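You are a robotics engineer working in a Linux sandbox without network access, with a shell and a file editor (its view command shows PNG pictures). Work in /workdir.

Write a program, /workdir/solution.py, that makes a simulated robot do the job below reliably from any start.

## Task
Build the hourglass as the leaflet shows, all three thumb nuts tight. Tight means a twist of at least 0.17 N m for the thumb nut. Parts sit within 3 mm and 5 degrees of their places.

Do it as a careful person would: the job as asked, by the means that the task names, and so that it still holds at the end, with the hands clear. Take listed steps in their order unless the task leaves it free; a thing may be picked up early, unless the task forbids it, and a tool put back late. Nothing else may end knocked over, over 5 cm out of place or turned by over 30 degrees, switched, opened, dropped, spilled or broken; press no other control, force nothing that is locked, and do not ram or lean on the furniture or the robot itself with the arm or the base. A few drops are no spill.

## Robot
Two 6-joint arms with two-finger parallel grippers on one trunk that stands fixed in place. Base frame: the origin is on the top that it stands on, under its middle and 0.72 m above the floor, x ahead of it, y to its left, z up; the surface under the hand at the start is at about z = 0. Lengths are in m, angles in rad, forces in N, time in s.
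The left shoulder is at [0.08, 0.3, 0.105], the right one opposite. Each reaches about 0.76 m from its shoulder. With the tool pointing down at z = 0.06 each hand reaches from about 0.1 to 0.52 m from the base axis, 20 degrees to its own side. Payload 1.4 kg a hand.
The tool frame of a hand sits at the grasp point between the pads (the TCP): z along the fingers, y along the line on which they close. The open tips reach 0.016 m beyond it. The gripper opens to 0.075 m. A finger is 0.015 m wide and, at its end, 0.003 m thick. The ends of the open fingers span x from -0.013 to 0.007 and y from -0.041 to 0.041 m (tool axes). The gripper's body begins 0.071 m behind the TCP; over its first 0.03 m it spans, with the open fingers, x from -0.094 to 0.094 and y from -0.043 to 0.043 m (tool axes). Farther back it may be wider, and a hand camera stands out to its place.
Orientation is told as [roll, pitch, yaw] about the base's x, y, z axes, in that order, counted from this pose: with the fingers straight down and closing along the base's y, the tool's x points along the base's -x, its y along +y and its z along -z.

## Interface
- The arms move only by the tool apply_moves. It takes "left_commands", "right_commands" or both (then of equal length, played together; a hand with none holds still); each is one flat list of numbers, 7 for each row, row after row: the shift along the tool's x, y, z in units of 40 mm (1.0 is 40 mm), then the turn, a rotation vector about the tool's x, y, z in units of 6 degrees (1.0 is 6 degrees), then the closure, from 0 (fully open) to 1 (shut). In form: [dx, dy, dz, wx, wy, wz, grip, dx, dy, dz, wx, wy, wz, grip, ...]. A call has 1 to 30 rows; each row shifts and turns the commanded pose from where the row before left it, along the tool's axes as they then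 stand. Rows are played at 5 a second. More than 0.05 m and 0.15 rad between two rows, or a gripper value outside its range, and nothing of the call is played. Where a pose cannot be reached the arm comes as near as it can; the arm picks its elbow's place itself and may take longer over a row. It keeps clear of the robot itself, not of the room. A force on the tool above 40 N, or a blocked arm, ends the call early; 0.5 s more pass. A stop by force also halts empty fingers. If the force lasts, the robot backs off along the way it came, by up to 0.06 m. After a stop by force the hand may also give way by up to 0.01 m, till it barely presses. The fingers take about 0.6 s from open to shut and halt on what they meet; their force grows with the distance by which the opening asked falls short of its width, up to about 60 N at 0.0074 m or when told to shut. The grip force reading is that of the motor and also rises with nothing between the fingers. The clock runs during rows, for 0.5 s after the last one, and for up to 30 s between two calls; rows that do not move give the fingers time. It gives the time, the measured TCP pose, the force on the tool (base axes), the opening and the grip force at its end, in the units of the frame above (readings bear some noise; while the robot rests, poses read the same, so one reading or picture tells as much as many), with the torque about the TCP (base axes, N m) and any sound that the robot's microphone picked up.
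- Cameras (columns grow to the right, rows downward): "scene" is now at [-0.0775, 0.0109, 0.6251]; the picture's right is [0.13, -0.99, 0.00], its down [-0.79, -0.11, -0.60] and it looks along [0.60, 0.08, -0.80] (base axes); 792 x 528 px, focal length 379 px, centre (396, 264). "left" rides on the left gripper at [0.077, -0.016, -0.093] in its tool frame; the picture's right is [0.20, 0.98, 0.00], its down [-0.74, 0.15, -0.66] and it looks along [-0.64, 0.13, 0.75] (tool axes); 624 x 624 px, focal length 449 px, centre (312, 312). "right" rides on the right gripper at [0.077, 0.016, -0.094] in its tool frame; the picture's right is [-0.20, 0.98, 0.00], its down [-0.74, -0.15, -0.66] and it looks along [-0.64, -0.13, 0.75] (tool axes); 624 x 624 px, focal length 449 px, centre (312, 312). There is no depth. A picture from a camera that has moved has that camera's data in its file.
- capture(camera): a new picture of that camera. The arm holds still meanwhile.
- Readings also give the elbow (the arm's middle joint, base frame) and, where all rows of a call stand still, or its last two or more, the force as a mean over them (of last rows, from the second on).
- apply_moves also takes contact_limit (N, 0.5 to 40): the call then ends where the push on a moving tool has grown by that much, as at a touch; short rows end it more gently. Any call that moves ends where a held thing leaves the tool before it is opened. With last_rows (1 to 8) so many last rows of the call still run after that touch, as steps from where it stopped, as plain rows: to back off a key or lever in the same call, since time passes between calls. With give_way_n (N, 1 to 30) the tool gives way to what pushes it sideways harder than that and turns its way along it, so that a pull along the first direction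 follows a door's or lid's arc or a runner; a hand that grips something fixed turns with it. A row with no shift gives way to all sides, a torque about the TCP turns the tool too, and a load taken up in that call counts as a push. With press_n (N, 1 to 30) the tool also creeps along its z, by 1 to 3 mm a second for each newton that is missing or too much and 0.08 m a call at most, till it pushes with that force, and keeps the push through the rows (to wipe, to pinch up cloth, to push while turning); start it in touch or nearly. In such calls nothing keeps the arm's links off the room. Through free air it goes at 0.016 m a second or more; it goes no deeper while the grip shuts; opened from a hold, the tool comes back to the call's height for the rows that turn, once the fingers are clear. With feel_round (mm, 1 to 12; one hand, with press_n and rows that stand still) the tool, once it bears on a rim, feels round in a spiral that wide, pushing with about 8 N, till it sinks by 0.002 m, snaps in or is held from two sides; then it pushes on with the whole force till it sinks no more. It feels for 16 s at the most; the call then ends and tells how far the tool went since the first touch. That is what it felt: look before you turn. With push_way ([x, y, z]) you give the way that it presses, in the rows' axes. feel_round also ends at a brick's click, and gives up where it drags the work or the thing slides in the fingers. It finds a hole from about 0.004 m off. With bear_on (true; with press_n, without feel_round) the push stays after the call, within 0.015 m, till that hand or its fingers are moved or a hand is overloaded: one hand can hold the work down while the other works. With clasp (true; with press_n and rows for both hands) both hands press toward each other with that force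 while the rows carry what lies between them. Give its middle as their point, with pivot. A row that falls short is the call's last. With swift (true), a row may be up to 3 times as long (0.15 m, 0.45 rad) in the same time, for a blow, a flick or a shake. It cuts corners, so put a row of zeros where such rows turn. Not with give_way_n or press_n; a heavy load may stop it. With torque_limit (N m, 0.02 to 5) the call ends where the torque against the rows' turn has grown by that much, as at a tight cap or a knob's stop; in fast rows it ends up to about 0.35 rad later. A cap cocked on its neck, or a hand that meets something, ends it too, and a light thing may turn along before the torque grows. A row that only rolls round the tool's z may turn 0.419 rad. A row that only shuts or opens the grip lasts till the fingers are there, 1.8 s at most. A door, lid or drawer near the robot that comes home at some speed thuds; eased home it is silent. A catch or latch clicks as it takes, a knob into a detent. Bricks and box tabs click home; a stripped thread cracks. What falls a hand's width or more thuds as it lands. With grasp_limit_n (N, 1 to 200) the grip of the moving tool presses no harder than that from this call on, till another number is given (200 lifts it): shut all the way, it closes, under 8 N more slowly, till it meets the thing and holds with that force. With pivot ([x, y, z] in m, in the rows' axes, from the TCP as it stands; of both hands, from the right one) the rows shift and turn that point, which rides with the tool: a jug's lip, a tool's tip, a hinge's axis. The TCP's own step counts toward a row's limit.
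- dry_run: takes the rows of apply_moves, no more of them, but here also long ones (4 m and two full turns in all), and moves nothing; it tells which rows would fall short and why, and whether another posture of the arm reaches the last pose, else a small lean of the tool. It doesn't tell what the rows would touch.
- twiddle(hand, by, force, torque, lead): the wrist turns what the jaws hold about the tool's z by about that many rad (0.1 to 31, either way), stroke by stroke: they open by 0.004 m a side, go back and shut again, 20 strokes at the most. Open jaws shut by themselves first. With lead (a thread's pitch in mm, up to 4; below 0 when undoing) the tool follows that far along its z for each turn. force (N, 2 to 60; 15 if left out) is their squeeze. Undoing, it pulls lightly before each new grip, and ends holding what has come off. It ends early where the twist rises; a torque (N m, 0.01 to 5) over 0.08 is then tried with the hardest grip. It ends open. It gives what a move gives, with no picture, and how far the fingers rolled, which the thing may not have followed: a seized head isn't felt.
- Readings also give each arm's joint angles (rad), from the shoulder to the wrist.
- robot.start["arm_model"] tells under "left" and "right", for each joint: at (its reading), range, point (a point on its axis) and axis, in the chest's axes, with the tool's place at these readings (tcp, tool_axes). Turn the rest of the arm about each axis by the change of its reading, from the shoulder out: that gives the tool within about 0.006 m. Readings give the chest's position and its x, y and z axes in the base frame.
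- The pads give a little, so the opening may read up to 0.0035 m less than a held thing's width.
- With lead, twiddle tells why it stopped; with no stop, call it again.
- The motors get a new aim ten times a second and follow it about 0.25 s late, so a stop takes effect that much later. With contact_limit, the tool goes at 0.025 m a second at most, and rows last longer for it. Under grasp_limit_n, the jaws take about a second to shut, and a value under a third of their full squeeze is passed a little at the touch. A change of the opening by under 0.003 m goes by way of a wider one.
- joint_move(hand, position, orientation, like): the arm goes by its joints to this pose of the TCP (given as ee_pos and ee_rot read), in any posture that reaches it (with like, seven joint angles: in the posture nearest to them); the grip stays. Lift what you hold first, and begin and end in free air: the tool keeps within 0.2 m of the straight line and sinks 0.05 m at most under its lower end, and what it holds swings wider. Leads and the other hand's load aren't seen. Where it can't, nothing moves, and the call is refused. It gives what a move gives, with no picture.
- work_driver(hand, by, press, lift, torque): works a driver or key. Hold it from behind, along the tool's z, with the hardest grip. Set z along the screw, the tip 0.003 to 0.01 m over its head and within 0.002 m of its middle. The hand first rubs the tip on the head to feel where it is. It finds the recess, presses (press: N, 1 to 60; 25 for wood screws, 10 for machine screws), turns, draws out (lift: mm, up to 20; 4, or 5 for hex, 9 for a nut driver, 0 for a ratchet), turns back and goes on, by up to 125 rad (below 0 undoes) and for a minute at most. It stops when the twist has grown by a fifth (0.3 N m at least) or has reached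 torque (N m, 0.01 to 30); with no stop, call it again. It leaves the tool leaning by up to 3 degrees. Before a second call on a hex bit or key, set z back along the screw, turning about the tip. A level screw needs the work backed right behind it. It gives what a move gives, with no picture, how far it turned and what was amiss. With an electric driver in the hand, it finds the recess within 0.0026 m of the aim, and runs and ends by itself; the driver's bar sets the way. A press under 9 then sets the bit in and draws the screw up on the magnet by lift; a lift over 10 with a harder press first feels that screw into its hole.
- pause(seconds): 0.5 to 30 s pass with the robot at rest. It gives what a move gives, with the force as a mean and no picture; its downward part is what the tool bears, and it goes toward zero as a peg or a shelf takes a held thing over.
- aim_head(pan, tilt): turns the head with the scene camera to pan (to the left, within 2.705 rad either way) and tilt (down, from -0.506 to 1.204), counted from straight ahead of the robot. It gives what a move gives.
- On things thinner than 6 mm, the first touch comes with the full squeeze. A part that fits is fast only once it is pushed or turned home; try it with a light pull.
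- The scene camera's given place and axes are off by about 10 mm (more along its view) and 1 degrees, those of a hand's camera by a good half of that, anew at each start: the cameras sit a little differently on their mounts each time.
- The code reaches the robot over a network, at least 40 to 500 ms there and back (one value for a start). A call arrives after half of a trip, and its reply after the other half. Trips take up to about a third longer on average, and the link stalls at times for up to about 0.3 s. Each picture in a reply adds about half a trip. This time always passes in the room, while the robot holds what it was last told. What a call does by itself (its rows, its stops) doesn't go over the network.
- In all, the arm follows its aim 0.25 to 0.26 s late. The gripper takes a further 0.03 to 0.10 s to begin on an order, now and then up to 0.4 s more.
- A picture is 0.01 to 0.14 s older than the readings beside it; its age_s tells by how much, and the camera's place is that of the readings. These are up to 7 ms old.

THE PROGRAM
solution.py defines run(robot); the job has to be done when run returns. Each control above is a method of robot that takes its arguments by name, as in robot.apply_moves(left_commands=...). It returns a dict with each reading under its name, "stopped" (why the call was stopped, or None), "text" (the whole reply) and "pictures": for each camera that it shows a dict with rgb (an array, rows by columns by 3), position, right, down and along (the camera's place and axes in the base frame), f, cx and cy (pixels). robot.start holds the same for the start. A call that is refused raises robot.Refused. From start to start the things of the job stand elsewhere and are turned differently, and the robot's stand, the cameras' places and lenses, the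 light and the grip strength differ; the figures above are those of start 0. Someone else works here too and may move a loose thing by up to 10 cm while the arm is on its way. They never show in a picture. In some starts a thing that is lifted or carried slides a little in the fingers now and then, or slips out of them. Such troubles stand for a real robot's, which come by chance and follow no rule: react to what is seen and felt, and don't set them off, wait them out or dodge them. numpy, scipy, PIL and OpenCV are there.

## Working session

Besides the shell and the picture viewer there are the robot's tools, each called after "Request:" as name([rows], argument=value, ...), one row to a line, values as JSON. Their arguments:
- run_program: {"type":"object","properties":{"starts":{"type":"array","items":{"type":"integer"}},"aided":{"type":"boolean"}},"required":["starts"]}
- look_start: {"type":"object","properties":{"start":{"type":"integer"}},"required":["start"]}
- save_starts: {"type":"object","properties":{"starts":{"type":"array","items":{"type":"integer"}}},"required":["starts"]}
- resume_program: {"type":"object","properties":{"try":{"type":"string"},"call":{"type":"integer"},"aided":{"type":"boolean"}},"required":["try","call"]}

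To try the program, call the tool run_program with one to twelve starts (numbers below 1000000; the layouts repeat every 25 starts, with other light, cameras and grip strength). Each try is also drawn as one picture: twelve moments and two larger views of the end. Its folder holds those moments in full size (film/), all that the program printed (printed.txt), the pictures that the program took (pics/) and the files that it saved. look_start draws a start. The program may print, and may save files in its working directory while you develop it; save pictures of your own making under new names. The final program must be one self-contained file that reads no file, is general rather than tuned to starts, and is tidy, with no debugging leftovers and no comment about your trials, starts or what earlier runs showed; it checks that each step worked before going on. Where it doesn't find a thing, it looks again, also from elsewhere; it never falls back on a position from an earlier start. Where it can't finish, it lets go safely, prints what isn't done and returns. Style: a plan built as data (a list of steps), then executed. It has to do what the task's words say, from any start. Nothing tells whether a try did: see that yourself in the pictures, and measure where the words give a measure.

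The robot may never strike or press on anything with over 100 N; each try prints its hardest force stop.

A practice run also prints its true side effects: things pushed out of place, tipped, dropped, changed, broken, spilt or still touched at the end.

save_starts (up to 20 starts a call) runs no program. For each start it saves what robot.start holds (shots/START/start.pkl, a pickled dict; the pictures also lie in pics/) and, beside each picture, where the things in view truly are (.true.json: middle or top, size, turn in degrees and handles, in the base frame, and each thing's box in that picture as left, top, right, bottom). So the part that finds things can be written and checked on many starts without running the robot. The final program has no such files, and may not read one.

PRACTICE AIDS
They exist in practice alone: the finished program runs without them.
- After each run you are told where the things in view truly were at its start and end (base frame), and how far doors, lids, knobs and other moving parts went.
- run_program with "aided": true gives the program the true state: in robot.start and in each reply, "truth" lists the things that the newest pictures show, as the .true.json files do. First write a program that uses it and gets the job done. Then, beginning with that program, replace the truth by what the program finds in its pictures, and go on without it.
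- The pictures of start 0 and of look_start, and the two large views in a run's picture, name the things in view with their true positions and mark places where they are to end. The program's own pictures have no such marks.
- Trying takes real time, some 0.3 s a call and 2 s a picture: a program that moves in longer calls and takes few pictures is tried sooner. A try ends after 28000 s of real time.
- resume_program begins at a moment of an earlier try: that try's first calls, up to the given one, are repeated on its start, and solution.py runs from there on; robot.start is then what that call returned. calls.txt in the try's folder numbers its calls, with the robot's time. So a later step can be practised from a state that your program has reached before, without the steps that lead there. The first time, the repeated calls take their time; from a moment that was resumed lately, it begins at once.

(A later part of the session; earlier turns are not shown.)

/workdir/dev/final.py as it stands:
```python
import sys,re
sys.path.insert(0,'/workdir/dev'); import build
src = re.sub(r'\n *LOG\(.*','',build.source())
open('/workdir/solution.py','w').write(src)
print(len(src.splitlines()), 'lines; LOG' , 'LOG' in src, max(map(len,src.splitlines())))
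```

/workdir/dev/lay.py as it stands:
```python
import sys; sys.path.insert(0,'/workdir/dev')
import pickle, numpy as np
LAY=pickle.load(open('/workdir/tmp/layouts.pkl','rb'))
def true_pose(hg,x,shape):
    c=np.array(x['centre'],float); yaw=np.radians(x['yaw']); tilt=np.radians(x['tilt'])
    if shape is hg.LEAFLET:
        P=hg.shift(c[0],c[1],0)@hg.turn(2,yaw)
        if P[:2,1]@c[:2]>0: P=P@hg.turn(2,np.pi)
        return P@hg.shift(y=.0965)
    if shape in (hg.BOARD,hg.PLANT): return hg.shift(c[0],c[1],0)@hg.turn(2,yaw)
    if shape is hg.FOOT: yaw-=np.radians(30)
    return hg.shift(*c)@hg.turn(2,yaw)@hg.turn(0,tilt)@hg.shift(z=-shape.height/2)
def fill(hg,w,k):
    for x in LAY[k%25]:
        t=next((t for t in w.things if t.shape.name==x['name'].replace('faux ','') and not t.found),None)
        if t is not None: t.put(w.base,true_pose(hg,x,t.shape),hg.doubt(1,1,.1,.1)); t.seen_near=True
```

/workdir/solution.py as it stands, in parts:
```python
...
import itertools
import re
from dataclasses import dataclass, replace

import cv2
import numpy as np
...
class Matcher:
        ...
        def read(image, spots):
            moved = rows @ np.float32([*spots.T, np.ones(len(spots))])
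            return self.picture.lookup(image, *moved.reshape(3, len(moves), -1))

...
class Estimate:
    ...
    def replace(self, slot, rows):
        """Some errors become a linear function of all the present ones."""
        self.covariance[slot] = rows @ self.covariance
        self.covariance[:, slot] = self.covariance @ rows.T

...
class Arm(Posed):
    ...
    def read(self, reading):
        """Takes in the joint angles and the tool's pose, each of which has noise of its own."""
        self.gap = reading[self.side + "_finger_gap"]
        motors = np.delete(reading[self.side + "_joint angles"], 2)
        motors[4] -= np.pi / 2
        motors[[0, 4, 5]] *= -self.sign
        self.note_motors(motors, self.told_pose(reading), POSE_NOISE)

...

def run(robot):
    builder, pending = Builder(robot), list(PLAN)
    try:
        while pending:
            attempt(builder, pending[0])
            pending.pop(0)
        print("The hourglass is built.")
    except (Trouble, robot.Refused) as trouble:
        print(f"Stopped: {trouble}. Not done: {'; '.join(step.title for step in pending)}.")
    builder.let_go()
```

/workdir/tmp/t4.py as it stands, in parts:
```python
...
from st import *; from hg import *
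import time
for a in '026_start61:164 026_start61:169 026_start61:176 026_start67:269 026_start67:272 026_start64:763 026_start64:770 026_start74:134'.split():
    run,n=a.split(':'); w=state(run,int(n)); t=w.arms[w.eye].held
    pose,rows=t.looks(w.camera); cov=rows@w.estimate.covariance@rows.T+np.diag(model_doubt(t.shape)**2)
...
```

```bash
cd /workdir; cat src/85_grasp.py
```

```text
# ------------------------------------------------------------------ grasps

SPINS = np.arange(0, 360, 10) * DEG
HOVER = 60 * MM
REGRASP = 6.0   # the cost of setting a part down and taking it again
HAND_AXES = np.array([hand_axes(azimuth * DEG, tilt * DEG) @ turn(Z, roll * DEG)
                      for azimuth in range(0, 360, 15) for tilt in (12, 22, 32, 45, 60)
                      for roll in range(0, 360, 20)])
SHUT_FINGERS = np.array([[x, y * thickness, z] for y in (-1, 1) for back in (0, 1)
                         for z, least, thickness in np.linspace((16, -7, 3), (-12, -28, 7), 12)
                         for x in [least if back else 7]]) * MM


@dataclass
class Grip:
    """A way to hold a part: the tool's pose in the part's frame, and the jaws' settings."""
    tool: np.ndarray
    width: float
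    opening: float
    force: float
    penalty: float
    fits: bool = True   # whether it may serve to fit the part, not just to move it about
    lying_penalty: float = 0.0   # added when the part lies, so that its weight twists the pads


def pinches(width, opening, force, tilts, tip_heights, asides=(0,)):
    """Grips across an upright part, with the fingertips down to some heights (mm, degrees)."""
    grips = []
    for tilt, (rank, height), aside in itertools.product(tilts, enumerate(tip_heights), asides):
        tool = hand_axes(0, tilt * DEG)
        tool[:3, 3] = -tool[:3, :3] @ PAD + [0, aside * MM, 0]
        tool[2, 3] += height * MM - carry(tool, FINGERTIPS[1].corners)[:, 2].min()
        grips.append(Grip(tool, width * MM, opening * MM, force,
                          0.3 * rank + abs(tilt - 27) / 60))
    return grips


def clasps(width, opening, force, tilts, height, short, fits=True, skews=(0,)):
    """Grips for a lying part, at a height on its axis, with the pads so far short of the axis."""
    return [Grip(shift(z=height * MM) @ hand_axes(0, tilt * DEG) @ turn(Z, askew * DEG)
                 @ shift(*-PAD - short * MM * UP),
                 width * MM, opening * MM, force, 1.5 + abs(askew) / 12, fits)
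            for tilt, askew in itertools.product(tilts, skews)]


def nip(slant, askew):
    """A grip with the very fingertips, across or along a nut that is half sunk in the top's hole."""
    along = abs(np.sin(askew * DEG))
    tool = (shift(z=(6 + 3 * along) * MM) @ turn(X, askew * DEG) @ shift(z=0.1 * slant * MM)
            @ hand_axes(0, (90 + slant) * DEG) @ shift(*-PAD - (3.5 + 0.117 * slant) * MM * UP))
    return Grip(tool, 20.5 * MM, 44 * MM, 20, 6 + 3 * along, False)


def in_view(grips):
    """Lets only such grips fit a part as show the hand's camera the rod below it."""
    depths = np.arange(0, 100, 2) * MM
    for grip in grips:
        rod = carry(inverse(grip.tool @ camera_mount("left")), -np.outer(depths, UP))
        depth = depths[(abs(rod[:, :2]) < 0.67 * rod[:, 2:]).all(1)].max(initial=0)
        grip.fits = depth >= 26 * MM
        grip.penalty += grip.fits * 8 * np.exp(-depth / (20 * MM))
    return grips


GRIPS = {
    CORK: pinches(40, 58, 10, (-30, -22, -15, 0, 12, 20, 27, 34, 40, 45), (2.5,)),
    BULB: ([replace(grip, lying_penalty=15)
            for grip in pinches(24, 46, 36, (20, 27, 35, 45, 60, 75), (142,))]
           + clasps(56, 70, 32, (30, 45, 60, 75, 90, 105, 120, -45, -60, -75, -90), 123, -3, False)
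           + clasps(56, 70, 32, (75, 90, 105, 120, 135, -60, -75, -90), 29, -3, False)
           + [grip for height in (123, 29) for grip in clasps(
               56, 70, 32, (60, 75, 90, 105, 120, -60, -75, -90, -105), height, -3, False, (-22, 22))]),
    COLLAR: in_view(pinches(19.6, 40, 35, (-15, 0, 12, 20, 27, 34, 42, 55, 65), (13,))
                    + clasps(19.6, 40, 35, (40, 60, 75, 90, 105, 125), 15, 3)),
    COLUMN: in_view(pinches(16, 38, 48, (20, 27, 35, 45, 55), (32, 44, 58))
                    + pinches(16, 38, 48, (27, 45, 60, 75), (75, 95))
                    + clasps(16, 38, 48, (45, 60, 75, 90, 105, 125), 36, 4)
                    + clasps(16, 38, 48, (45, 60, 75, 90, 105, 125), 80, 4)),
    TOP: pinches(53, 72, 45, (12, 17, 22, 27, 33), (3,), (41.5, -41.5)),
    NUT: (in_view(pinches(24, 44, 15, (-15, 0, 12, 17, 22, 27, 33, 45, 55), (2,))
                  + clasps(24, 44, 15, (40, 60, 75, 90, 110), 9, 1))
          + clasps(24, 44, 15, (143, -135), 5, 1, False)
          + [nip(slant, askew) for slant in (22, 40) for askew in range(0, 360, 30)]),
}
STROKE_STEP = 5 * DEG
STROKE_GRIPS = pinches(24, 40, 20, (12, 17, 22, 27, 33, 45), (3,))


@dataclass
class Seat:
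    """Where a part belongs on the foot, and the ways by which it can be brought there."""
    shape: Shape
    pose: np.ndarray
    ways: list              # each a list of shifts from the seat, ending with none
    entry: float            # the height above the seat at which it must be in line
    slides: bool = False    # whether it may slide down the last stretch by itself
    mate: Shape = None      # the loose part, fitted before, that it must be in line with


@dataclass
class Approach:
    """Postures that lead the hand to a part or a seat."""
    cost: float
    postures: np.ndarray = None
    spin: float = 0.0
    way: np.ndarray = None


@dataclass
class Pick:
    """Which arm takes which part, and how."""
    cost: float
    arm: Arm = None
    part: Thing = None
    grip: Grip = None
    approach: Approach = None
    margin: float = SCENERY_MARGIN


def cheapest(options):
    return min(options, key=lambda option: option.cost)


def stations(corners, step=20 * MM):
    """Points along a broken line."""
    corners = np.array(corners, float)
    return np.vstack([corners[0]] + [np.linspace(a, b, int(norm(b - a) / step) + 2)[1:]
                                     for a, b in zip(corners, corners[1:])])


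def posture_costs(room, tools, reserve=0.0):
    """Postures for tool poses, and a cost that is infinite where they can't be taken.

    The reserve is an angle to keep from the joints' limits for what is not known yet.
    """
    joints, spare = room.arm.solve(tools)
    spare = spare - reserve
    usable = spare > 0.03
    clear = np.zeros(spare.shape)
    if usable.any():
        clear[usable] = room.clearance(joints[usable])
    costs = 8 * np.exp(-np.maximum(clear, 0) / (5 * MM)) + 3 * np.exp(-abs(spare) / 0.1)
    return joints, np.where(usable & (clear > 0.5 * MM), costs, np.inf)


def room_for_taking(world, arm, part, grip):
    on_top = part.shape is NUT and part.parent is world.foot
    return Room(world, arm, grip.opening, touched=[part], grazed=[world.top] * on_top)


def pick_approaches(world, arm, part, grip):
    """For each spin about the part's axis, the way down to this grip."""
    spins, penalty = SPINS, grip.penalty
    if abs(part.pose[2, 2]) < 0.9:
        spins = heading(part.pose[2]) + np.r_[-30:31:10, 150:211:10] * DEG
        penalty += grip.lying_penalty
    grasps = part.pose @ turn(Z, spins) @ grip.tool
    summit = max(carry(part.pose, solid.corners)[:, 2].max() for solid in part.shape.solids)
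    hover = max(HOVER, summit - grasps[0, 2, 3] + 35 * MM)
    room = room_for_taking(world, arm, part, grip)
    joints, costs = posture_costs(room, shift(z=np.linspace(hover, 0, 5)) @ grasps[:, None])
    costs = costs.max(1) + 6 * abs(grasps[:, 2, 1]) + penalty
    if part.shape is NUT and part.parent is world.foot:
        tips = carry(inverse(world.foot.pose) @ grasps, FINGERTIPS[1].corners)[..., 2].min(1)
        costs[tips - grip.opening / 2 * abs(grasps[:, 2, 1]) < TOP_FACE - 0.5 * MM] = np.inf
    return [Approach(*entry) for entry in zip(costs, joints, spins)]


def seat_approaches(world, arm, part, in_hand, gap, seat, spins, reserve):
    """For each spin about the seat's axis, the best way to bring a held part there."""
    room = Room(world, arm, gap, (part, in_hand), grazed=world.assembly())
    best = [Approach(np.inf)] * len(spins)
    for rank, way in enumerate(seat.ways):
        way = stations(way, 12 * MM if seat.slides else 20 * MM)
        poses = shift(*way.T) @ (seat.pose @ turn(Z, spins))[:, None]
        joints, costs = posture_costs(room, world.foot.pose @ poses @ inverse(in_hand), reserve)
        costs = np.maximum.accumulate(costs, 1) + 0.2 * (rank > 0)
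        threaded = seat.entry - min(22 * MM, 0.6 * part.shape.height)
        may_stop = way[:, 2] < threaded if seat.slides else norm(way) < 1e-9
        costs = np.where(may_stop, costs + way[:, 2] / (25 * MM), np.inf)
        for i, end in enumerate(costs.argmin(1)):
            if costs[i, end] < best[i].cost:
                best[i] = Approach(costs[i, end], joints[i, :end + 1], spins[i], way[:end + 1])
    return best


def seat_spins(shape):
    return np.arange(3) * 120 * DEG if shape is TOP else SPINS


def fitting_costs(world, arm, part, grip, seat):
    """For each spin about the seat's axis, how hard it is to fit a part held by this grip."""
    if not grip.fits:
        return np.full(len(SPINS), np.inf)
    landings = seat_approaches(world, arm, part, inverse(grip.tool), grip.width + 8 * MM, seat,
                               SPINS, 0.03)
    return np.array([landing.cost for landing in landings])


class Places:
    """Free places on the table, where a part can be set down to be taken in another way."""

    def __init__(self, world, part):
        self.world, self.part, shape = world, part, part.shape
        bench = Solid([[x + aside, y - aside, z] for x, y, _ in world.bench + [world.foot.middle]
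                       for z in (-1, 1) for aside in (-0.02, 0.02)])
        spots = np.array(list(itertools.product(np.arange(0, 0.6, 0.02),
                                                np.arange(-0.7, 0.7, 0.02), [0])))
        reach = np.min([norm(spots - arm.base) for arm in world.arms.values()], 0)
        spots = spots[(bench.distance(spots) < 0.02) & (reach > 0.2) & (reach < 0.5)]
        balls = np.vstack([HEAD_POLE] + [balls_of(thing.shape, thing.pose)
                                         for thing in world.found() if thing is not part])
        room = (norm(spots[:, None, :2] - balls[:, :2]) - balls[:, 3]).min(1) - shape.radius
        chosen = []
        for i in np.argsort(-room):
            if room[i] > 25 * MM and (norm(spots[chosen] - spots[i]) > 0.07).all():
                chosen.append(i)
        rests = [np.eye(4)]
        if shape not in (CORK, TOP):
            # A nut taken from its dome can't be turned quite on its side; it tips the rest.
            tilt = (99 if shape is NUT else 90) * DEG
            rests += [shift(z=shape.radius) @ turn(Z, yaw) @ turn(Y, tilt)
                      @ shift(z=-shape.height / 2) for yaw in np.arange(0, 360, 30) * DEG]
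        places = [(shift(*spots[i]) @ rest, 3 * np.exp(-room[i] / 0.05) + lean(rest))
                  for i, rest in itertools.product(chosen[:16], rests)]
        if part.taken_from is not None and lean(part.taken_from) < 5 * DEG:
            places.append((part.taken_from, 3.0))
        self.poses = np.reshape([pose @ turn(Z, SPINS[::2]) for pose, _ in places],
                                (-1, len(SPINS) // 2, 4, 4))
        self.penalties = np.array([penalty for _, penalty in places])

    def reaching(self, arm, in_hand, gap):
        """For each place and spin, the cost of holding the part there."""
        room = Room(self.world, arm, gap, (self.part, in_hand), touched=[self.part])
        tools = self.poses @ inverse(in_hand)
        level = abs(tools[..., 2, 1]) < 0.25
        costs = np.full(level.shape, np.inf)
        costs[level] = posture_costs(room, shift(z=[0, HOVER]) @ tools[level][:, None])[1].max(1)
        return costs + self.penalties[:, None]

    def onward(self, seat):
        """What it costs to get the part to the seat from each (arm, grip), and from each place."""
        holds = list(itertools.product(self.world.arms.values(), GRIPS[seat.shape]))
        lying = self.poses[:, 0, 2, 2] < 0.9
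        table = np.array([self.reaching(arm, inverse(grip.tool), grip.opening).min(1)
                          + grip.penalty + lying * grip.lying_penalty for arm, grip in holds])
        from_holds = direct = np.array([fitting_costs(self.world, arm, self.part, grip, seat).min()
                                        for arm, grip in holds])
        for _ in range(3):
            from_places = (table + from_holds[:, None]).min(0) + REGRASP
            from_holds = np.minimum(direct, (table + from_places).min(1, initial=np.inf))
        return from_holds, from_places


def choose_pick(world, parts, seat, by_table=False):
    """The pick that serves best for both taking and fitting, maybe by way of the table."""
    best = Pick(np.inf)
    onward = Places(world, parts[0]).onward(seat)[0] if by_table else None
    for i, (arm, grip) in enumerate(itertools.product(world.arms.values(), GRIPS[seat.shape])):
        picks = [(part, pick) for part in parts if norm(part.middle - arm.base) < 0.8
                 and (grip.fits or by_table)
                 for pick in pick_approaches(world, arm, part, grip) if pick.cost < best.cost]
        if not picks:
            continue
        costs = onward[[i]] if by_table else fitting_costs(world, arm, picks[0][0], grip, seat)
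        for part, pick in picks:
            fitting = costs
            if seat.shape is TOP and not by_table:
                fitting = costs[abs(wrap(SPINS - pick.spin, 120 * DEG)) < 5 * DEG]
            best = cheapest([best, Pick(pick.cost + fitting.min(), arm, part, grip, pick,
                                        world.scenery_margin)])
    return best


def choose_push(world, shape, start, goal, touched, gap=0.0):
    """The best way for a fingertip, or the shut pair, to push a round part along its floor.

    Gives the cost, the arm, and the tool's pose when it touches the part at the start.
    """
    way = unit((goal - start) * [1, 1, 0])
    tips = carry(HAND_AXES, SHUT_FINGERS)
    heights = tips[..., 2] - tips[..., 2].min(1, keepdims=True)
    ahead = tips @ way
    low = np.where(heights < 7.5 * MM, ahead, -1)
    weights = np.exp((low - low.max(1, keepdims=True)) / (0.7 * MM))[..., None]
    front = (weights * tips).sum(1) / weights.sum(1)
    tools = HAND_AXES.copy()
    tools[:, :3, 3] = start - shape.radius * way - front
    tools[:, 2, 3] = start[2] + 2 * MM - tips[..., 2].min(1)
    tools = tools[np.where(heights < shape.height + 2 * MM, ahead, -1).max(1) < low.max(1) + MM]
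    steps = stations([-8 * MM * way, (goal - start) * [1, 1, 0]], 40 * MM)
    if gap:
        tools = np.vstack([tools[side * tools[:, 2, 1] > -0.01] @ shift(y=side * (gap / 2 + MM))
                           for side in (1, -1)])
    options = []
    for arm in world.arms.values():
        room = Room(world, arm, gap, touched=touched, grazed=[world.foot])
        joints, costs = posture_costs(room, shift(*steps.T) @ tools[:, None])
        costs = costs.max(1) - 2 * np.exp(-sweep(joints[:, 0], arm.joints) / 0.05)
        above = arm.solve(shift(*over_start(shape, way)) @ tools)[0]
        costs[room.self_clearance(above) < MM] = np.inf
        options.append((costs.min(), arm, tools[costs.argmin()]))
    return min(options, key=lambda option: option[0])


def over_start(shape, way):
    """The shift from where a push begins to where the fingers come down for it."""
    return (shape.height + 6 * MM) * UP - 14 * MM * way


def choose_shove(world, part):
    """Where to push a part that lies too tight for taking, and with what gap; or None."""
    start, was, best, least = part.middle * [1, 1, 0], part.local, None, np.inf
    balls = Room(world, world.arms["left"], 0.0, touched=[part]).balls["tip"]
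    for gap, way in itertools.product((0.0, FULL_GAP), circle(18)):
        for length in np.arange(1, 5) * 35 * MM:
            goal = start + length * way
            path = stations([start, goal], 5 * MM) + 10 * MM * UP
            room = (norm(path[:, None] - balls[:, :3]) - balls[:, 3]).min()
            cost = choose_push(world, part.shape, start, goal, [part], gap)[0]
            cost += (length + gap) / (70 * MM)
            if cost >= least or room < part.shape.radius or goal[0] < -25 * MM:
                break
            part.local = shift(*length * way) @ was
            cost += min(pick.cost for arm in world.arms.values() for grip in GRIPS[part.shape]
                        for pick in pick_approaches(world, arm, part, grip))
            part.local = was
            if cost < least:
                best, least = (goal, gap), cost
    return best


def choose_press(world):
    """The arm and the tool's pose for putting the shut fingertips on the bulb's upper end."""
    tips = carry(HAND_AXES, SHUT_FINGERS)
    heights = tips[..., 2] - tips[..., 2].min(1, keepdims=True)
    within = (heights < 10 * MM)[..., None]
    middles = (np.where(within, tips, 1).min(1) + np.where(within, tips, -1).max(1)) / 2
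    tools = HAND_AXES.copy()
    tools[:, :3, 3] = world.top.middle - middles
    tools[:, 2, 3] = (world.bulb.pose @ shift(z=BULB.height))[2, 3] - tips[..., 2].min(1)
    options = []
    for arm in world.arms.values():
        room = Room(world, arm, 0.0, touched=[world.top], grazed=world.all_of(CORK) + [world.bulb])
        costs = posture_costs(room, shift(z=np.array([30 * MM, 0])) @ tools[:, None])[1].max(1)
        costs += 4 * lean(tools @ POINT_DOWN) + 3 * abs(tools[:, 2, 1])
        options.append((costs.min(), arm, tools[costs.argmin()]))
    cost, arm, tool = min(options, key=lambda option: option[0])
    if np.isinf(cost):
        raise Trouble("the fingers can't get at the bulb")
    return arm, tool


def choose_stroke(world, nut):
    """The arm, the grip and the spins, from first to last, that turn a nut farthest clockwise."""
    best, most = None, 15 * DEG
    for arm, grip in itertools.product(world.arms.values(), STROKE_GRIPS):
        room = Room(world, arm, grip.opening, touched=[nut], grazed=[world.top])
        spins = heading(nut.middle - arm.base) + np.arange(18, -19, -1) * STROKE_STEP
        tools = shift(*nut.pose[:3, 3]) @ turn(Z, spins) @ grip.tool
        costs = posture_costs(room, shift(z=np.array([0, 12 * MM])) @ tools[:, None], 0.02)[1]
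        free = costs.max(1) < 4.5
        for fits, run in itertools.groupby(range(len(spins)), free.item):
            run = spins[list(run)]
            if fits and run[0] - run[-1] - 4 * grip.penalty ** 2 > most:
                best, most = (arm, grip, run), run[0] - run[-1] - 4 * grip.penalty ** 2
    if best is None:
        raise Trouble("the hand has no room to turn the thumb nut")
    return best


def from_above(shape, x, y, z, entry, slides=False, mate=None):
    """A seat that is reached straight down from over the rods."""
    way = [(0, 0, ROD_TOP + 14 * MM - z), (0, 0, 0)]
    return Seat(shape, shift(x, y, z), [way], entry, slides, mate)


def between_rods(shape, z, entry, mate=None):
    """A seat in the foot's recess, reached from above or through a gap between the rods."""
    seat = from_above(shape, 0, 0, z, entry, mate=mate)
    low = entry + 14 * MM
    seat.ways += [[(*-2 * rod, low), (0, 0, low), (0, 0, 0)] for rod in RODS]
    return seat


def in_gap(rod):
    """A place for a cork ring on the foot, in the gap opposite a rod."""
    ways = [[(*-out * rod, up * MM), (0, 0, 12 * MM), (0, 0, 0)]
            for out, up in ((0.6, 30), (0.8, 14), (0, 55))]
    return Seat(CORK, shift(*-1.08 * rod, FOOT_HEIGHT), ways, 0.0)


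def on_rod(shape, rod, z):
    return from_above(shape, *RODS[rod], z, ROD_TOP - z, shape is not NUT)
```

```bash
cd /workdir; sed -n 1,400p src/92_skills.py
```

```text
# ------------------------------------------------------------------ skills

LINE_UP_GAP = 4.5 * MM
LOWERING_STAGE = 25 * MM
# Where to aim when a part has not gone on, along and across the camera's view.
SECOND_TRIES = np.array([(0, 0), (0, 0), (0, 0), (0.8, 0), (-0.8, 0), (0, 0.8), (0, -0.8),
                         (1.8, 0), (-1.8, 0), (3, 0), (-3, 0)]) * MM
TIGHT = 0.17   # N m
PITCH, NUT_TURNS = 1 * MM, 6.3
LIGHT_GRIP, HARD_GRIP = 20, 58   # N
CRAMPED = 4.0   # the cost of a pick with some 3 mm of room


class Builder:
    """The skills that the steps of the plan call on."""

    def __init__(self, robot):
        self.world = World(robot)
        self.movers = {side: Mover(self.world, arm) for side, arm in self.world.arms.items()}
        self.scout = Scout(self.world, self.movers)
        self.grip = None

    def holder(self):
        return next((mover for mover in self.movers.values() if mover.arm.held), None)

    def lift_hands(self, _):
        self.scout.lift_hands()

    def survey(self, _):
        self.scout.survey()

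    # Taking hold

    def fetch(self, seat):
        """Ends with a part in a hand, held so that it can be fitted; gives that hand's mover."""
        for _ in range(5):
            mover = self.holder() or self.pick_up(seat)
            if self.grip.fits and np.isfinite(self.landing(mover, seat).cost):
                return mover
            self.grip.penalty += self.grip.fits
            places = Places(self.world, mover.arm.held)
            self.set_down(mover, places, places.onward(seat)[1])
        raise Trouble(f"the {seat.shape.name} can't be brought into a grip that serves")

    def spare_parts(self, shape):
        """The parts to choose from; one that lies amiss on the foot comes before all others."""
        world = self.world
        if not world.loose(shape):
            self.scout.search(shape)
        self.clear_doubts(shape)
        return [part for part in world.loose(shape) if part.parent is world.foot] or world.loose(shape)

    def clear_doubts(self, shape):
        for part in self.world.all_of(shape):
            if shape is NUT and part.found and part.doubtful and not self.holder():
                self.scout.study(part)

    def pick_up(self, seat):
        world, shape = self.world, seat.shape
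        pick = self.best_pick(self.spare_parts(shape), seat)
        if np.isinf(pick.cost):
            self.scout.reconsider(self.spare_parts(shape)[0])
            pick = self.best_pick(self.spare_parts(shape), seat)
        if np.isinf(pick.cost) or self.is_cramped(pick):
            if self.shove(pick.part or self.spare_parts(shape)[0]):
                pick = self.best_pick(self.spare_parts(shape), seat)
        if np.isinf(pick.cost):
            raise Trouble(f"no {shape.name} can be taken as it lies")
        mover = self.movers[pick.arm.side]
        self.scout.ready(mover)
        with world.keeping_from_scenery(pick.margin):
            self.take(mover, pick.part, pick.grip, pick.approach)
        return mover

    @staticmethod
    def is_cramped(pick):
        """Whether the part lies so near an arm's base that the hand has hardly room."""
        return (min(norm(pick.part.middle - base) for base in BASES.values()) < 0.14
                and pick.approach.cost > pick.grip.penalty + CRAMPED
                and lean(pick.part.pose) < 20 * DEG)

    def best_pick(self, parts, seat):
        for margin, by_table in itertools.product(SCENERY_MARGINS, (False, True)):
            with self.world.keeping_from_scenery(margin):
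                pick = choose_pick(self.world, parts, seat, by_table)
            if np.isfinite(pick.cost):
                break
        return pick

    def shove(self, part):
        """Pushes a small part on the table out of a tight spot; gives whether it did."""
        if part.shape not in (CORK, COLLAR, NUT) or part.parent is not self.world.base:
            return False
        for margin in SCENERY_MARGINS:
            with self.world.keeping_from_scenery(margin):
                chosen = choose_shove(self.world, part)
                if chosen is not None:
                    self.push_along_table(part, *chosen)
                    return True
        return False

    def push_along_table(self, part, goal, gap):
        world = self.world
        for _ in range(8):
            left = norm((goal - part.middle)[:2])
            mover, moved = self.push(part, goal, min(left, 20 * MM), 0.0, gap)
            part.put(world.base, shift(*moved) @ part.pose, doubt(6, 0.1, 0.1, 6))
            world.look(mover.arm.side)
            if left < 26 * MM or not world.sees(part):
                break
        mover.withdraw()
        self.scout.view(mover, part.middle, 0.25, part)
        self.sight(mover, part)

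    def take(self, mover, part, grip, approach):
        world, arm = self.world, mover.arm
        if not part.found:
            raise Trouble(f"the {part.shape.name} was not where it had been seen")
        mover.travel(approach.postures[0], grip.opening)
        tool = turn(Z, approach.spin) @ grip.tool
        for height in (18 * MM, 0.0):
            self.sight(mover, part)
            room = room_for_taking(world, arm, part, grip)
            way = shift(z=np.linspace(height + 20 * MM, 0, 4)) @ part.pose @ tool
            postures, spare = arm.solve(way)
            if (spare.min() < 0 or room.clearance(postures).min() < -2 * MM
                    or norm((way[0, :3, 3] - arm.pose[:3, 3])[:2]) > 15 * MM):
                raise Trouble(f"the {part.shape.name} lies otherwise than it seemed")
            goal = shift(z=height) @ part.pose @ tool
            mover.glide(shift(z=1.5 * MM) @ goal, GENTLE if height else SLOW)
            mover.settle(goal, goal[:3, 3], tolerance(2.5, 2 + height / 4, 5, 8))
        world.look(arm.side, [part])
        goal = part.pose @ tool
        mover.settle(goal, goal[:3, 3], tolerance(1.6, 1.2, 4, 6))
        mover.shut(grip.force)
        if abs(arm.gap - grip.width) > 5 * MM:
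            mover.open_to(grip.opening)
            part.loosen(3 * part.leeway())
            part.doubtful = True
            raise Trouble(f"the fingers did not close on the {part.shape.name}")
        lift = 40 * MM
        if part.parent is world.foot and part.shape in (COLLAR, COLUMN, TOP):
            lift = ROD_TOP + 12 * MM - part.local[2, 3]
        if part.parent is world.base:
            part.taken_from = part.pose
        self.note_hold(arm, part, inverse(tool))
        self.grip = grip
        mover.glide(shift(z=lift) @ arm.pose, GENTLE / 2)
        self.check_hold(mover)

    @staticmethod
    def note_hold(arm, part, meant):
        """The jaws have centred the part between them and squared it to their pads."""
        part.attach(arm)
        part.loosen(part.leeway() * [0.5, 12, 0.5, 4, 0.7, 4])
        square = np.r_[0, 0, 0, unit(cross(part.local[:3, 2], np.eye(3)[Y]))]
        centred = twist_about(PAD - part.local[:3, 3])[Y]
        part.measure(arm, meant, np.outer(square, square) / DEG ** 2
                     + np.outer(centred, centred) / (0.5 * MM) ** 2)
        arm.held = part

    def sight(self, mover, part):
        """Makes sure with the hand's camera that a loose part is still there."""
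        world = self.world
        world.look(mover.arm.side)
        if not world.sees(part):
            back = mover.arm.joints
            self.scout.view(mover, part.middle, 0.25, part)
            if world.sees(part):
                mover.travel(back)
        if not world.sees(part):
            place = part.middle
            world.forget(part)
            self.scout.comb([part.shape], [part.shape], around=place)
            if not part.found:
                mover.withdraw()
                self.scout.search(part.shape, place)
            raise Trouble(f"the {part.shape.name} was not where it had been seen")
        self.scout.comb(SEARCH_ORDER)

    def has_slipped(self, arm):
        return arm.held and not self.grip.width / 2 + 2 * MM < arm.gap < self.grip.width + 7 * MM

    def check_hold(self, mover, others=None):
        """Makes sure that the part is still in the fingers, and sees how it sits in them."""
        arm, part = mover.arm, mover.arm.held
        if self.has_slipped(arm):
            raise Trouble(f"the {part.shape.name} has slipped out of the fingers")
        part.loosen(0.1 * part.leeway())
        sightings = part.sightings
        for eye in self.scout.eyes():
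            self.world.look(eye, others and [*others, part])
        if part.sightings == sightings:
            part.loosen(part.leeway() * [2, 2, 2, 2, 8, 2])
            self.scout.glance(part.middle)
            self.world.look(arm.side, [part])
        if part.sightings == sightings and part.misses > 5 and self.grip.fits:
            self.grip = replace(self.grip, fits=False)
            raise Trouble(f"the {part.shape.name} can't be made out in the fingers")

    def set_down(self, mover, places, onward=0.0):
        """Puts the held part on the table, at the place from which it is best to go on."""
        world, arm, part = self.world, mover.arm, mover.arm.held
        costs = places.reaching(arm, part.local, self.grip.opening) + np.reshape(onward, (-1, 1))
        if np.isinf(costs.min(initial=np.inf)):
            raise Trouble(f"there is no place to set the {part.shape.name} down")
        place = places.poses[np.unravel_index(costs.argmin(), costs.shape)]
        mover.travel(arm.solve(shift(z=HOVER) @ place @ inverse(part.local))[0])
        for height in (10 * MM, 0.0):
            self.check_hold(mover)
            goal = shift(z=height) @ place @ inverse(part.local)
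            mover.glide(shift(z=2 * MM) @ goal, GENTLE / 2)
            mover.settle(goal, place[:3, 3], tolerance(6, 1 + height / 4, 2, 20))
        mover.open_to(self.grip.opening)
        arm.held = None
        place[:2, 3] = part.pose[:2, 3]
        part.put(world.base, place, doubt(4, 0.3, 8 if part.shape is NUT else 0.3, 6))
        part.doubtful = True
        mover.withdraw()
        self.scout.view(mover, part.middle, 0.25, part)
        self.sight(mover, part)

    def empty_hands(self):
        mover = self.holder()
        if mover:
            self.set_down(mover, Places(self.world, mover.arm.held))

    # Putting in place

    def place_of(self, seat):
        """The seat's pose, in line with the part that it mates with."""
        pose = self.world.foot.pose @ seat.pose
        for mate in self.world.assembly():
            if mate.shape is seat.mate:
                pose[:2, 3] = (mate.pose @ shift(z=mate.shape.height))[:2, 3]
        return pose

    def resting_place(self, seat):
        """Where to aim a part at last, so as to use its play.

        The upper ring is pushed toward the rods' middle, and the top toward that ring.
        """
        pose = seat.pose.copy()
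        if seat.mate is BULB:
            off = (self.world.bulb.local @ shift(z=BULB.height))[:2, 3]
            pose[:2, 3] = -unit(off) * min(norm(off), 1.5 * MM)
        elif seat.shape is TOP:
            off = self.upper_ring().local[:2, 3]
            pose[:2, 3] = unit(off) * min(norm(off), 1.2 * MM)
        return self.world.foot.pose @ pose

    def upper_ring(self):
        return max(self.world.all_of(CORK), key=lambda ring: ring.middle[2])

    def landing(self, mover, seat):
        arm, part = mover.arm, mover.arm.held
        return cheapest(seat_approaches(self.world, arm, part, part.local, arm.gap + 8 * MM, seat,
                                        seat_spins(part.shape), -0.02))

    def bring(self, mover, seat):
        """Carries the held part to the seat and lowers it there."""
        world, part = self.world, mover.arm.held
        approach, foot_was = self.landing(mover, seat), world.foot.pose
        mover.travel(approach.postures[0])
        self.check_hold(mover)
        if not world.sees_assembly():
            self.scout.glance(world.foot.middle)
        moved = (world.foot.pose - foot_was) @ seat.pose
        if world.foot.misses and not world.sees_assembly() or norm(moved[:3, 3]) > 8 * MM:
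            self.scout.comb([FOOT])
            raise Trouble("the foot is not where it had been seen")

        def tools(way, place):
            shifts = shift(*world.foot.pose[:3, :3] @ np.reshape(way, (-1, 3)).T)
            return shifts @ place @ turn(Z, approach.spin) @ inverse(part.local)

        over = seat.entry + LINE_UP_GAP
        before = approach.way[approach.way[:, 2] > over + 3 * MM]
        mover.glide(tools(np.vstack([before, UP * (over + MM)]), self.place_of(seat)), GENTLE / 2)
        if seat.entry:
            self.enter(mover, seat, approach.spin)
            self.scout.make_way(mover)
        if seat.shape is NUT:
            return
        end, place = approach.way[-1, 2] + MM, self.resting_place(seat)
        if not seat.slides and seat.entry:
            goal = tools(UP * self.height_over(part, seat), place)[0]
            mover.settle(goal, part.pose[:3, 3], tolerance(0.7, 2, 2, 20), nudges=3)
        for height in np.arange(end, self.height_over(part, seat) - 1.5 * MM, LOWERING_STAGE)[::-1]:
            mover.glide(tools(UP * height, place), GENTLE / 2, free=False)
            LOG('stage', height, self.height_over(part, seat))
            if self.height_over(part, seat) > height + 10 * MM:
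                break   # it binds on the rod, and slides on by itself once it is let go

    def height_over(self, part, seat):
        return (part.pose - self.place_of(seat))[2, 3]

    def enter(self, mover, seat, spin):
        """Lines the part up over its rod or hole and dips it, until it goes on."""
        arm, part = mover.arm, mover.arm.held

        def sink(depth, pace):
            """Lowers it by the shoulder alone; gives how far it is below the entry."""
            way = self.height_over(part, seat) - seat.entry + depth
            mover.follow(arm.joints + [[0, way / fall, 0, 0, 0, 0]], pace, free=False)
            return seat.entry - self.height_over(part, seat)

        enough, creep = (3.5 * MM, 0.12) if seat.shape is NUT else (6 * MM, 0.0)
        for tries, aside in enumerate(SECOND_TRIES):
            if tries == (0 if seat.shape in (COLUMN, TOP) else 1):
                self.scout.watch(mover, self.place_of(seat)[:3, 3] + UP * seat.entry)
                part.loosen(part.leeway())
            fall = self.line_up(mover, seat, spin, aside)
            for depth, least in np.array([(6, 1.0), (10, 3.0), (13, 6.0)]) * MM:
                sunk = sink(depth, SLOW / 2)
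                part.loosen(part.leeway() * [0.1, 0.1, 0.2, 0.1, 0.35, 0.1])
                LOG('dip', aside, depth, sunk, mover.lag())
                deep = enough + creep * (depth - 6 * MM)
                if sunk > deep and self.is_on(mover, seat, enough - 1.5 * MM):
                    if not seat.mate:
                        self.note_threaded(part, seat)
                    return
                if not least < sunk < deep:
                    break
            sink(-LINE_UP_GAP - MM, SLOW)
            mover.refresh()
        raise Trouble(f"the {part.shape.name} doesn't go on")

    def is_on(self, mover, seat, depth):
        """Looks whether the held part has gone on so deep, and not slid in the fingers or past."""
        self.check_hold(mover, self.world.assembly())
        off = (mover.arm.held.pose - self.place_of(seat))[:3, 3]
        LOG('is_on', off * 1000, (seat.entry - off[2]) * 1000)
        return off[2] < seat.entry - depth and norm(off[:2]) < 4 * MM

    def note_threaded(self, part, seat):
        """A part on its rods can't be far from their line."""
        pose = part.pose_in(self.world.foot)
        pose[:2, 3] = seat.pose[:2, 3]
        part.measure(self.world.foot, pose, np.diag([1, 1, 0, 0, 0, 0]) / (0.7 * MM) ** 2)

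    def line_up(self, mover, seat, spin, aside):
        """Puts the part on the arc by which the shoulder alone will lower it into place.

        Gives how far it falls for each radian of the shoulder.
        """
        world, arm, part = self.world, mover.arm, mover.arm.held
        for enough in (1.2, 1.3, 1.5, 1.8, 2.2, 3.0, np.inf):
            self.check_hold(mover, world.assembly())
            mouth = shift(z=seat.entry) @ self.place_of(seat) @ turn(Z, spin)
            arc = (twist_about(mouth[:3, 3]) @ arm.twists)[:3, 1]
            view = unit((mouth - arm.camera.pose)[:3, 3] * [1, 1, 0])
            goal = shift(*arc / arc[2] * LINE_UP_GAP + aside @ [view, cross(UP, view)]) @ mouth
            along_arc = np.eye(6)
            along_arc[:2, 2] = -arc[:2] / arc[2]
            scale = tolerance(0.4, 2, 4, 0.5 if part.shape is TOP else 15) @ along_arc
            LOG('line', norm(scale @ twist_to(goal, part.pose)), (scale @ twist_to(goal, part.pose)).round(1))
            if norm(scale @ twist_to(goal, part.pose)) < enough:
                return -arc[2]
            tool = goal @ inverse(part.local)
            if lean(inverse(goal) @ part.pose) > 3 * DEG and arm.solve(shift(z=2 * MM) @ tool)[1] > 0:
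                mover.glide(shift(z=2 * MM) @ tool, SLOW)
            mover.settle(tool, goal[:3, 3], scale)

    def release(self, mover, seat):
        """Lets the part go where it is; it should come to rest on the seat."""
        world, part = self.world, mover.arm.held
        mover.open_to(min(self.grip.width + 12 * MM, self.grip.opening))
        self.suppose_seated(mover.arm, seat)
        mover.withdraw()
        return part

    def suppose_seated(self, arm, seat):
        """The part has left the hand over the seat."""
        part, foot = arm.held, self.world.foot
        was, arm.held = part.pose_in(foot), None
        rest = turn(Z, heading(was[:3, 0]))
        rest[:3, 3] = *was[:2, 3], NUT_START if seat.shape is NUT else seat.pose[2, 3]
        threaded = seat.shape in (COLLAR, COLUMN, TOP, NUT)
        if threaded:
            rest[:2, 3] = seat.pose[:2, 3]
        part.put(foot, rest, doubt(0.7 if threaded else 1.2, 1.5, 1.2, 1))
        part.let_go_at = was if seat.slides else None

    def locate(self, part, seat=None):
        """Looks at a part on the foot; from elsewhere too, unless it is seen on its seat."""
        world, mover = self.world, self.scout.nearest(part.middle)
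        eyes, seen = [mover.arm.camera.pose[:3, 3]], False
        world.look(mover.arm.side)
        for tries_left in reversed(range(4)):
            seen |= world.sees(part)
            if seen and (seat is None or self.sits(part, seat)):
                return
            if tries_left:
                self.scout.view(mover, part.middle, 0.2, part, eyes)
        if seen:
            if part.shape is NUT:
                part.fitted, part.doubtful = False, True
            raise Trouble(f"the {part.shape.name} doesn't sit right")
        if part.fitted and part.misses < 2:
```

View /workdir/shots/8/pics/000_scene.png

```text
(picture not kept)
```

```bash
cd /workdir; grep -n "past_wall" src/90_scout.py; python3 dev/final.py; python3 -c "import solution; print('ok')"; python3 -m pyflakes solution.py 2>&1 | head
```

```text
81:        past_wall = np.minimum.accumulate(hands @ room.wall[:3] + room.wall[3]) < 60 * MM
82:        merits = room.clearance(postures) + 10 * MM * abs(postures[:, 0]) - 50 * MM * past_wall
3392 lines; LOG False 105
ok
python3.13: No module named pyflakes
```

```bash
cd /workdir; (timeout 80 python3 dev/mock.py 20 "list(range(9))" | tail -2) & (timeout 80 python3 dev/mock.py 22 "list(range(9))" | tail -2); wait; grep -h "\-0.22  1.2" tmp/mock/20/trace.txt tmp/mock/22/trace.txt tmp/mock/15/trace.txt | cut -c14-60 | sort | uniq -c
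cp solution.py tmp/final_tidy.py; cp -r src tmp/src_031b
cat > dev/capped.py <<'EOF'
src=open('/workdir/tmp/final_tidy.py').read()
assert src.count('\ndef run(robot):')==1
src=src.replace('\ndef run(robot):','\ndef build(robot):').replace('\nimport re\n','\nimport re\nimport time\n')
assert '\nimport time\n' in src
src+='''

class Timed:
    """The robot, for a limited time."""

    def __init__(self, robot, seconds):
        self.robot, self.until = robot, time.time() + seconds

    def __getattr__(self, name):
        if time.time() > self.until and name != "Refused":
            raise TimeoutError
        return getattr(self.robot, name)


def run(robot):
    try:
        build(Timed(robot, 108 * 60))
    except TimeoutError:
        print("Out of time; the hourglass is not finished.")
'''
open('/workdir/solution.py','w').write(src)
EOF
python3 dev/capped.py; python3 -c "import solution; print('ok', solution.run, solution.build)"; diff tmp/final_tidy.py solution.py; grep -n "\bbuild\b\|\btime\b" tmp/final_tidy.py | head; head -20 solution.py
```

```text
The hourglass is built.
step 8 calls 347 t 486 cpu 21 retries 0
The hourglass is built.
step 8 calls 390 t 565 cpu 24 retries 0
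      5  travel [ 0.   -0.22  1.2   1.5   0.    0.  ] -
      4  travel [ 1.43 -0.22  1.2   1.5   0.    0.  ] -
      1  travel [-1.43 -0.22  1.2   1.5   0.    0.  ] -
      4 travel [ 0.   -0.22  1.2   1.5   0.    0.  ] ->
      4 travel [ 1.43 -0.22  1.2   1.5   0.    0.  ] ->
      1 travel [-1.43 -0.22  1.2   1.5   0.    0.  ] ->
ok <function run at 0x7fa2fccf02c0> <function build at 0x7fa2fccf0220>
13a14
> import time
3383c3384
< def run(robot):
---
> def build(robot):
3392a3394,3412
> 
> 
> class Timed:
>     """The robot, for a limited time."""
> 
>     def __init__(self, robot, seconds):
>         self.robot, self.until = robot, time.time() + seconds
> 
>     def __getattr__(self, name):
>         if time.time() > self.until and name != "Refused":
>             raise TimeoutError
>         return getattr(self.robot, name)
> 
> 
> def run(robot):
>     try:
>         build(Timed(robot, 108 * 60))
>     except TimeoutError:
>         print("Out of time; the hourglass is not finished.")
3227:        """Turns a nut with a hard grip, a little at a time, until it is well over tight.
"""Builds the hourglass of the leaflet with a two-armed robot.

The program keeps one estimate (a Kalman filter) of the errors of the arms and
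cameras and of the pose of every part. Each picture refines it by fitting the
outlines of the parts' models to the edges in the picture. Grasps and paths are
chosen against that estimate, and each step is checked by sight before the next
one begins. PLAN, at the end of the file, lists the steps.

Poses are 4x4 matrices. A twist is a shift and a rotation vector, six numbers.
"""
import contextlib
import itertools
import re
import time
from dataclasses import dataclass, replace

import cv2
import numpy as np
from scipy.spatial import ConvexHull
```

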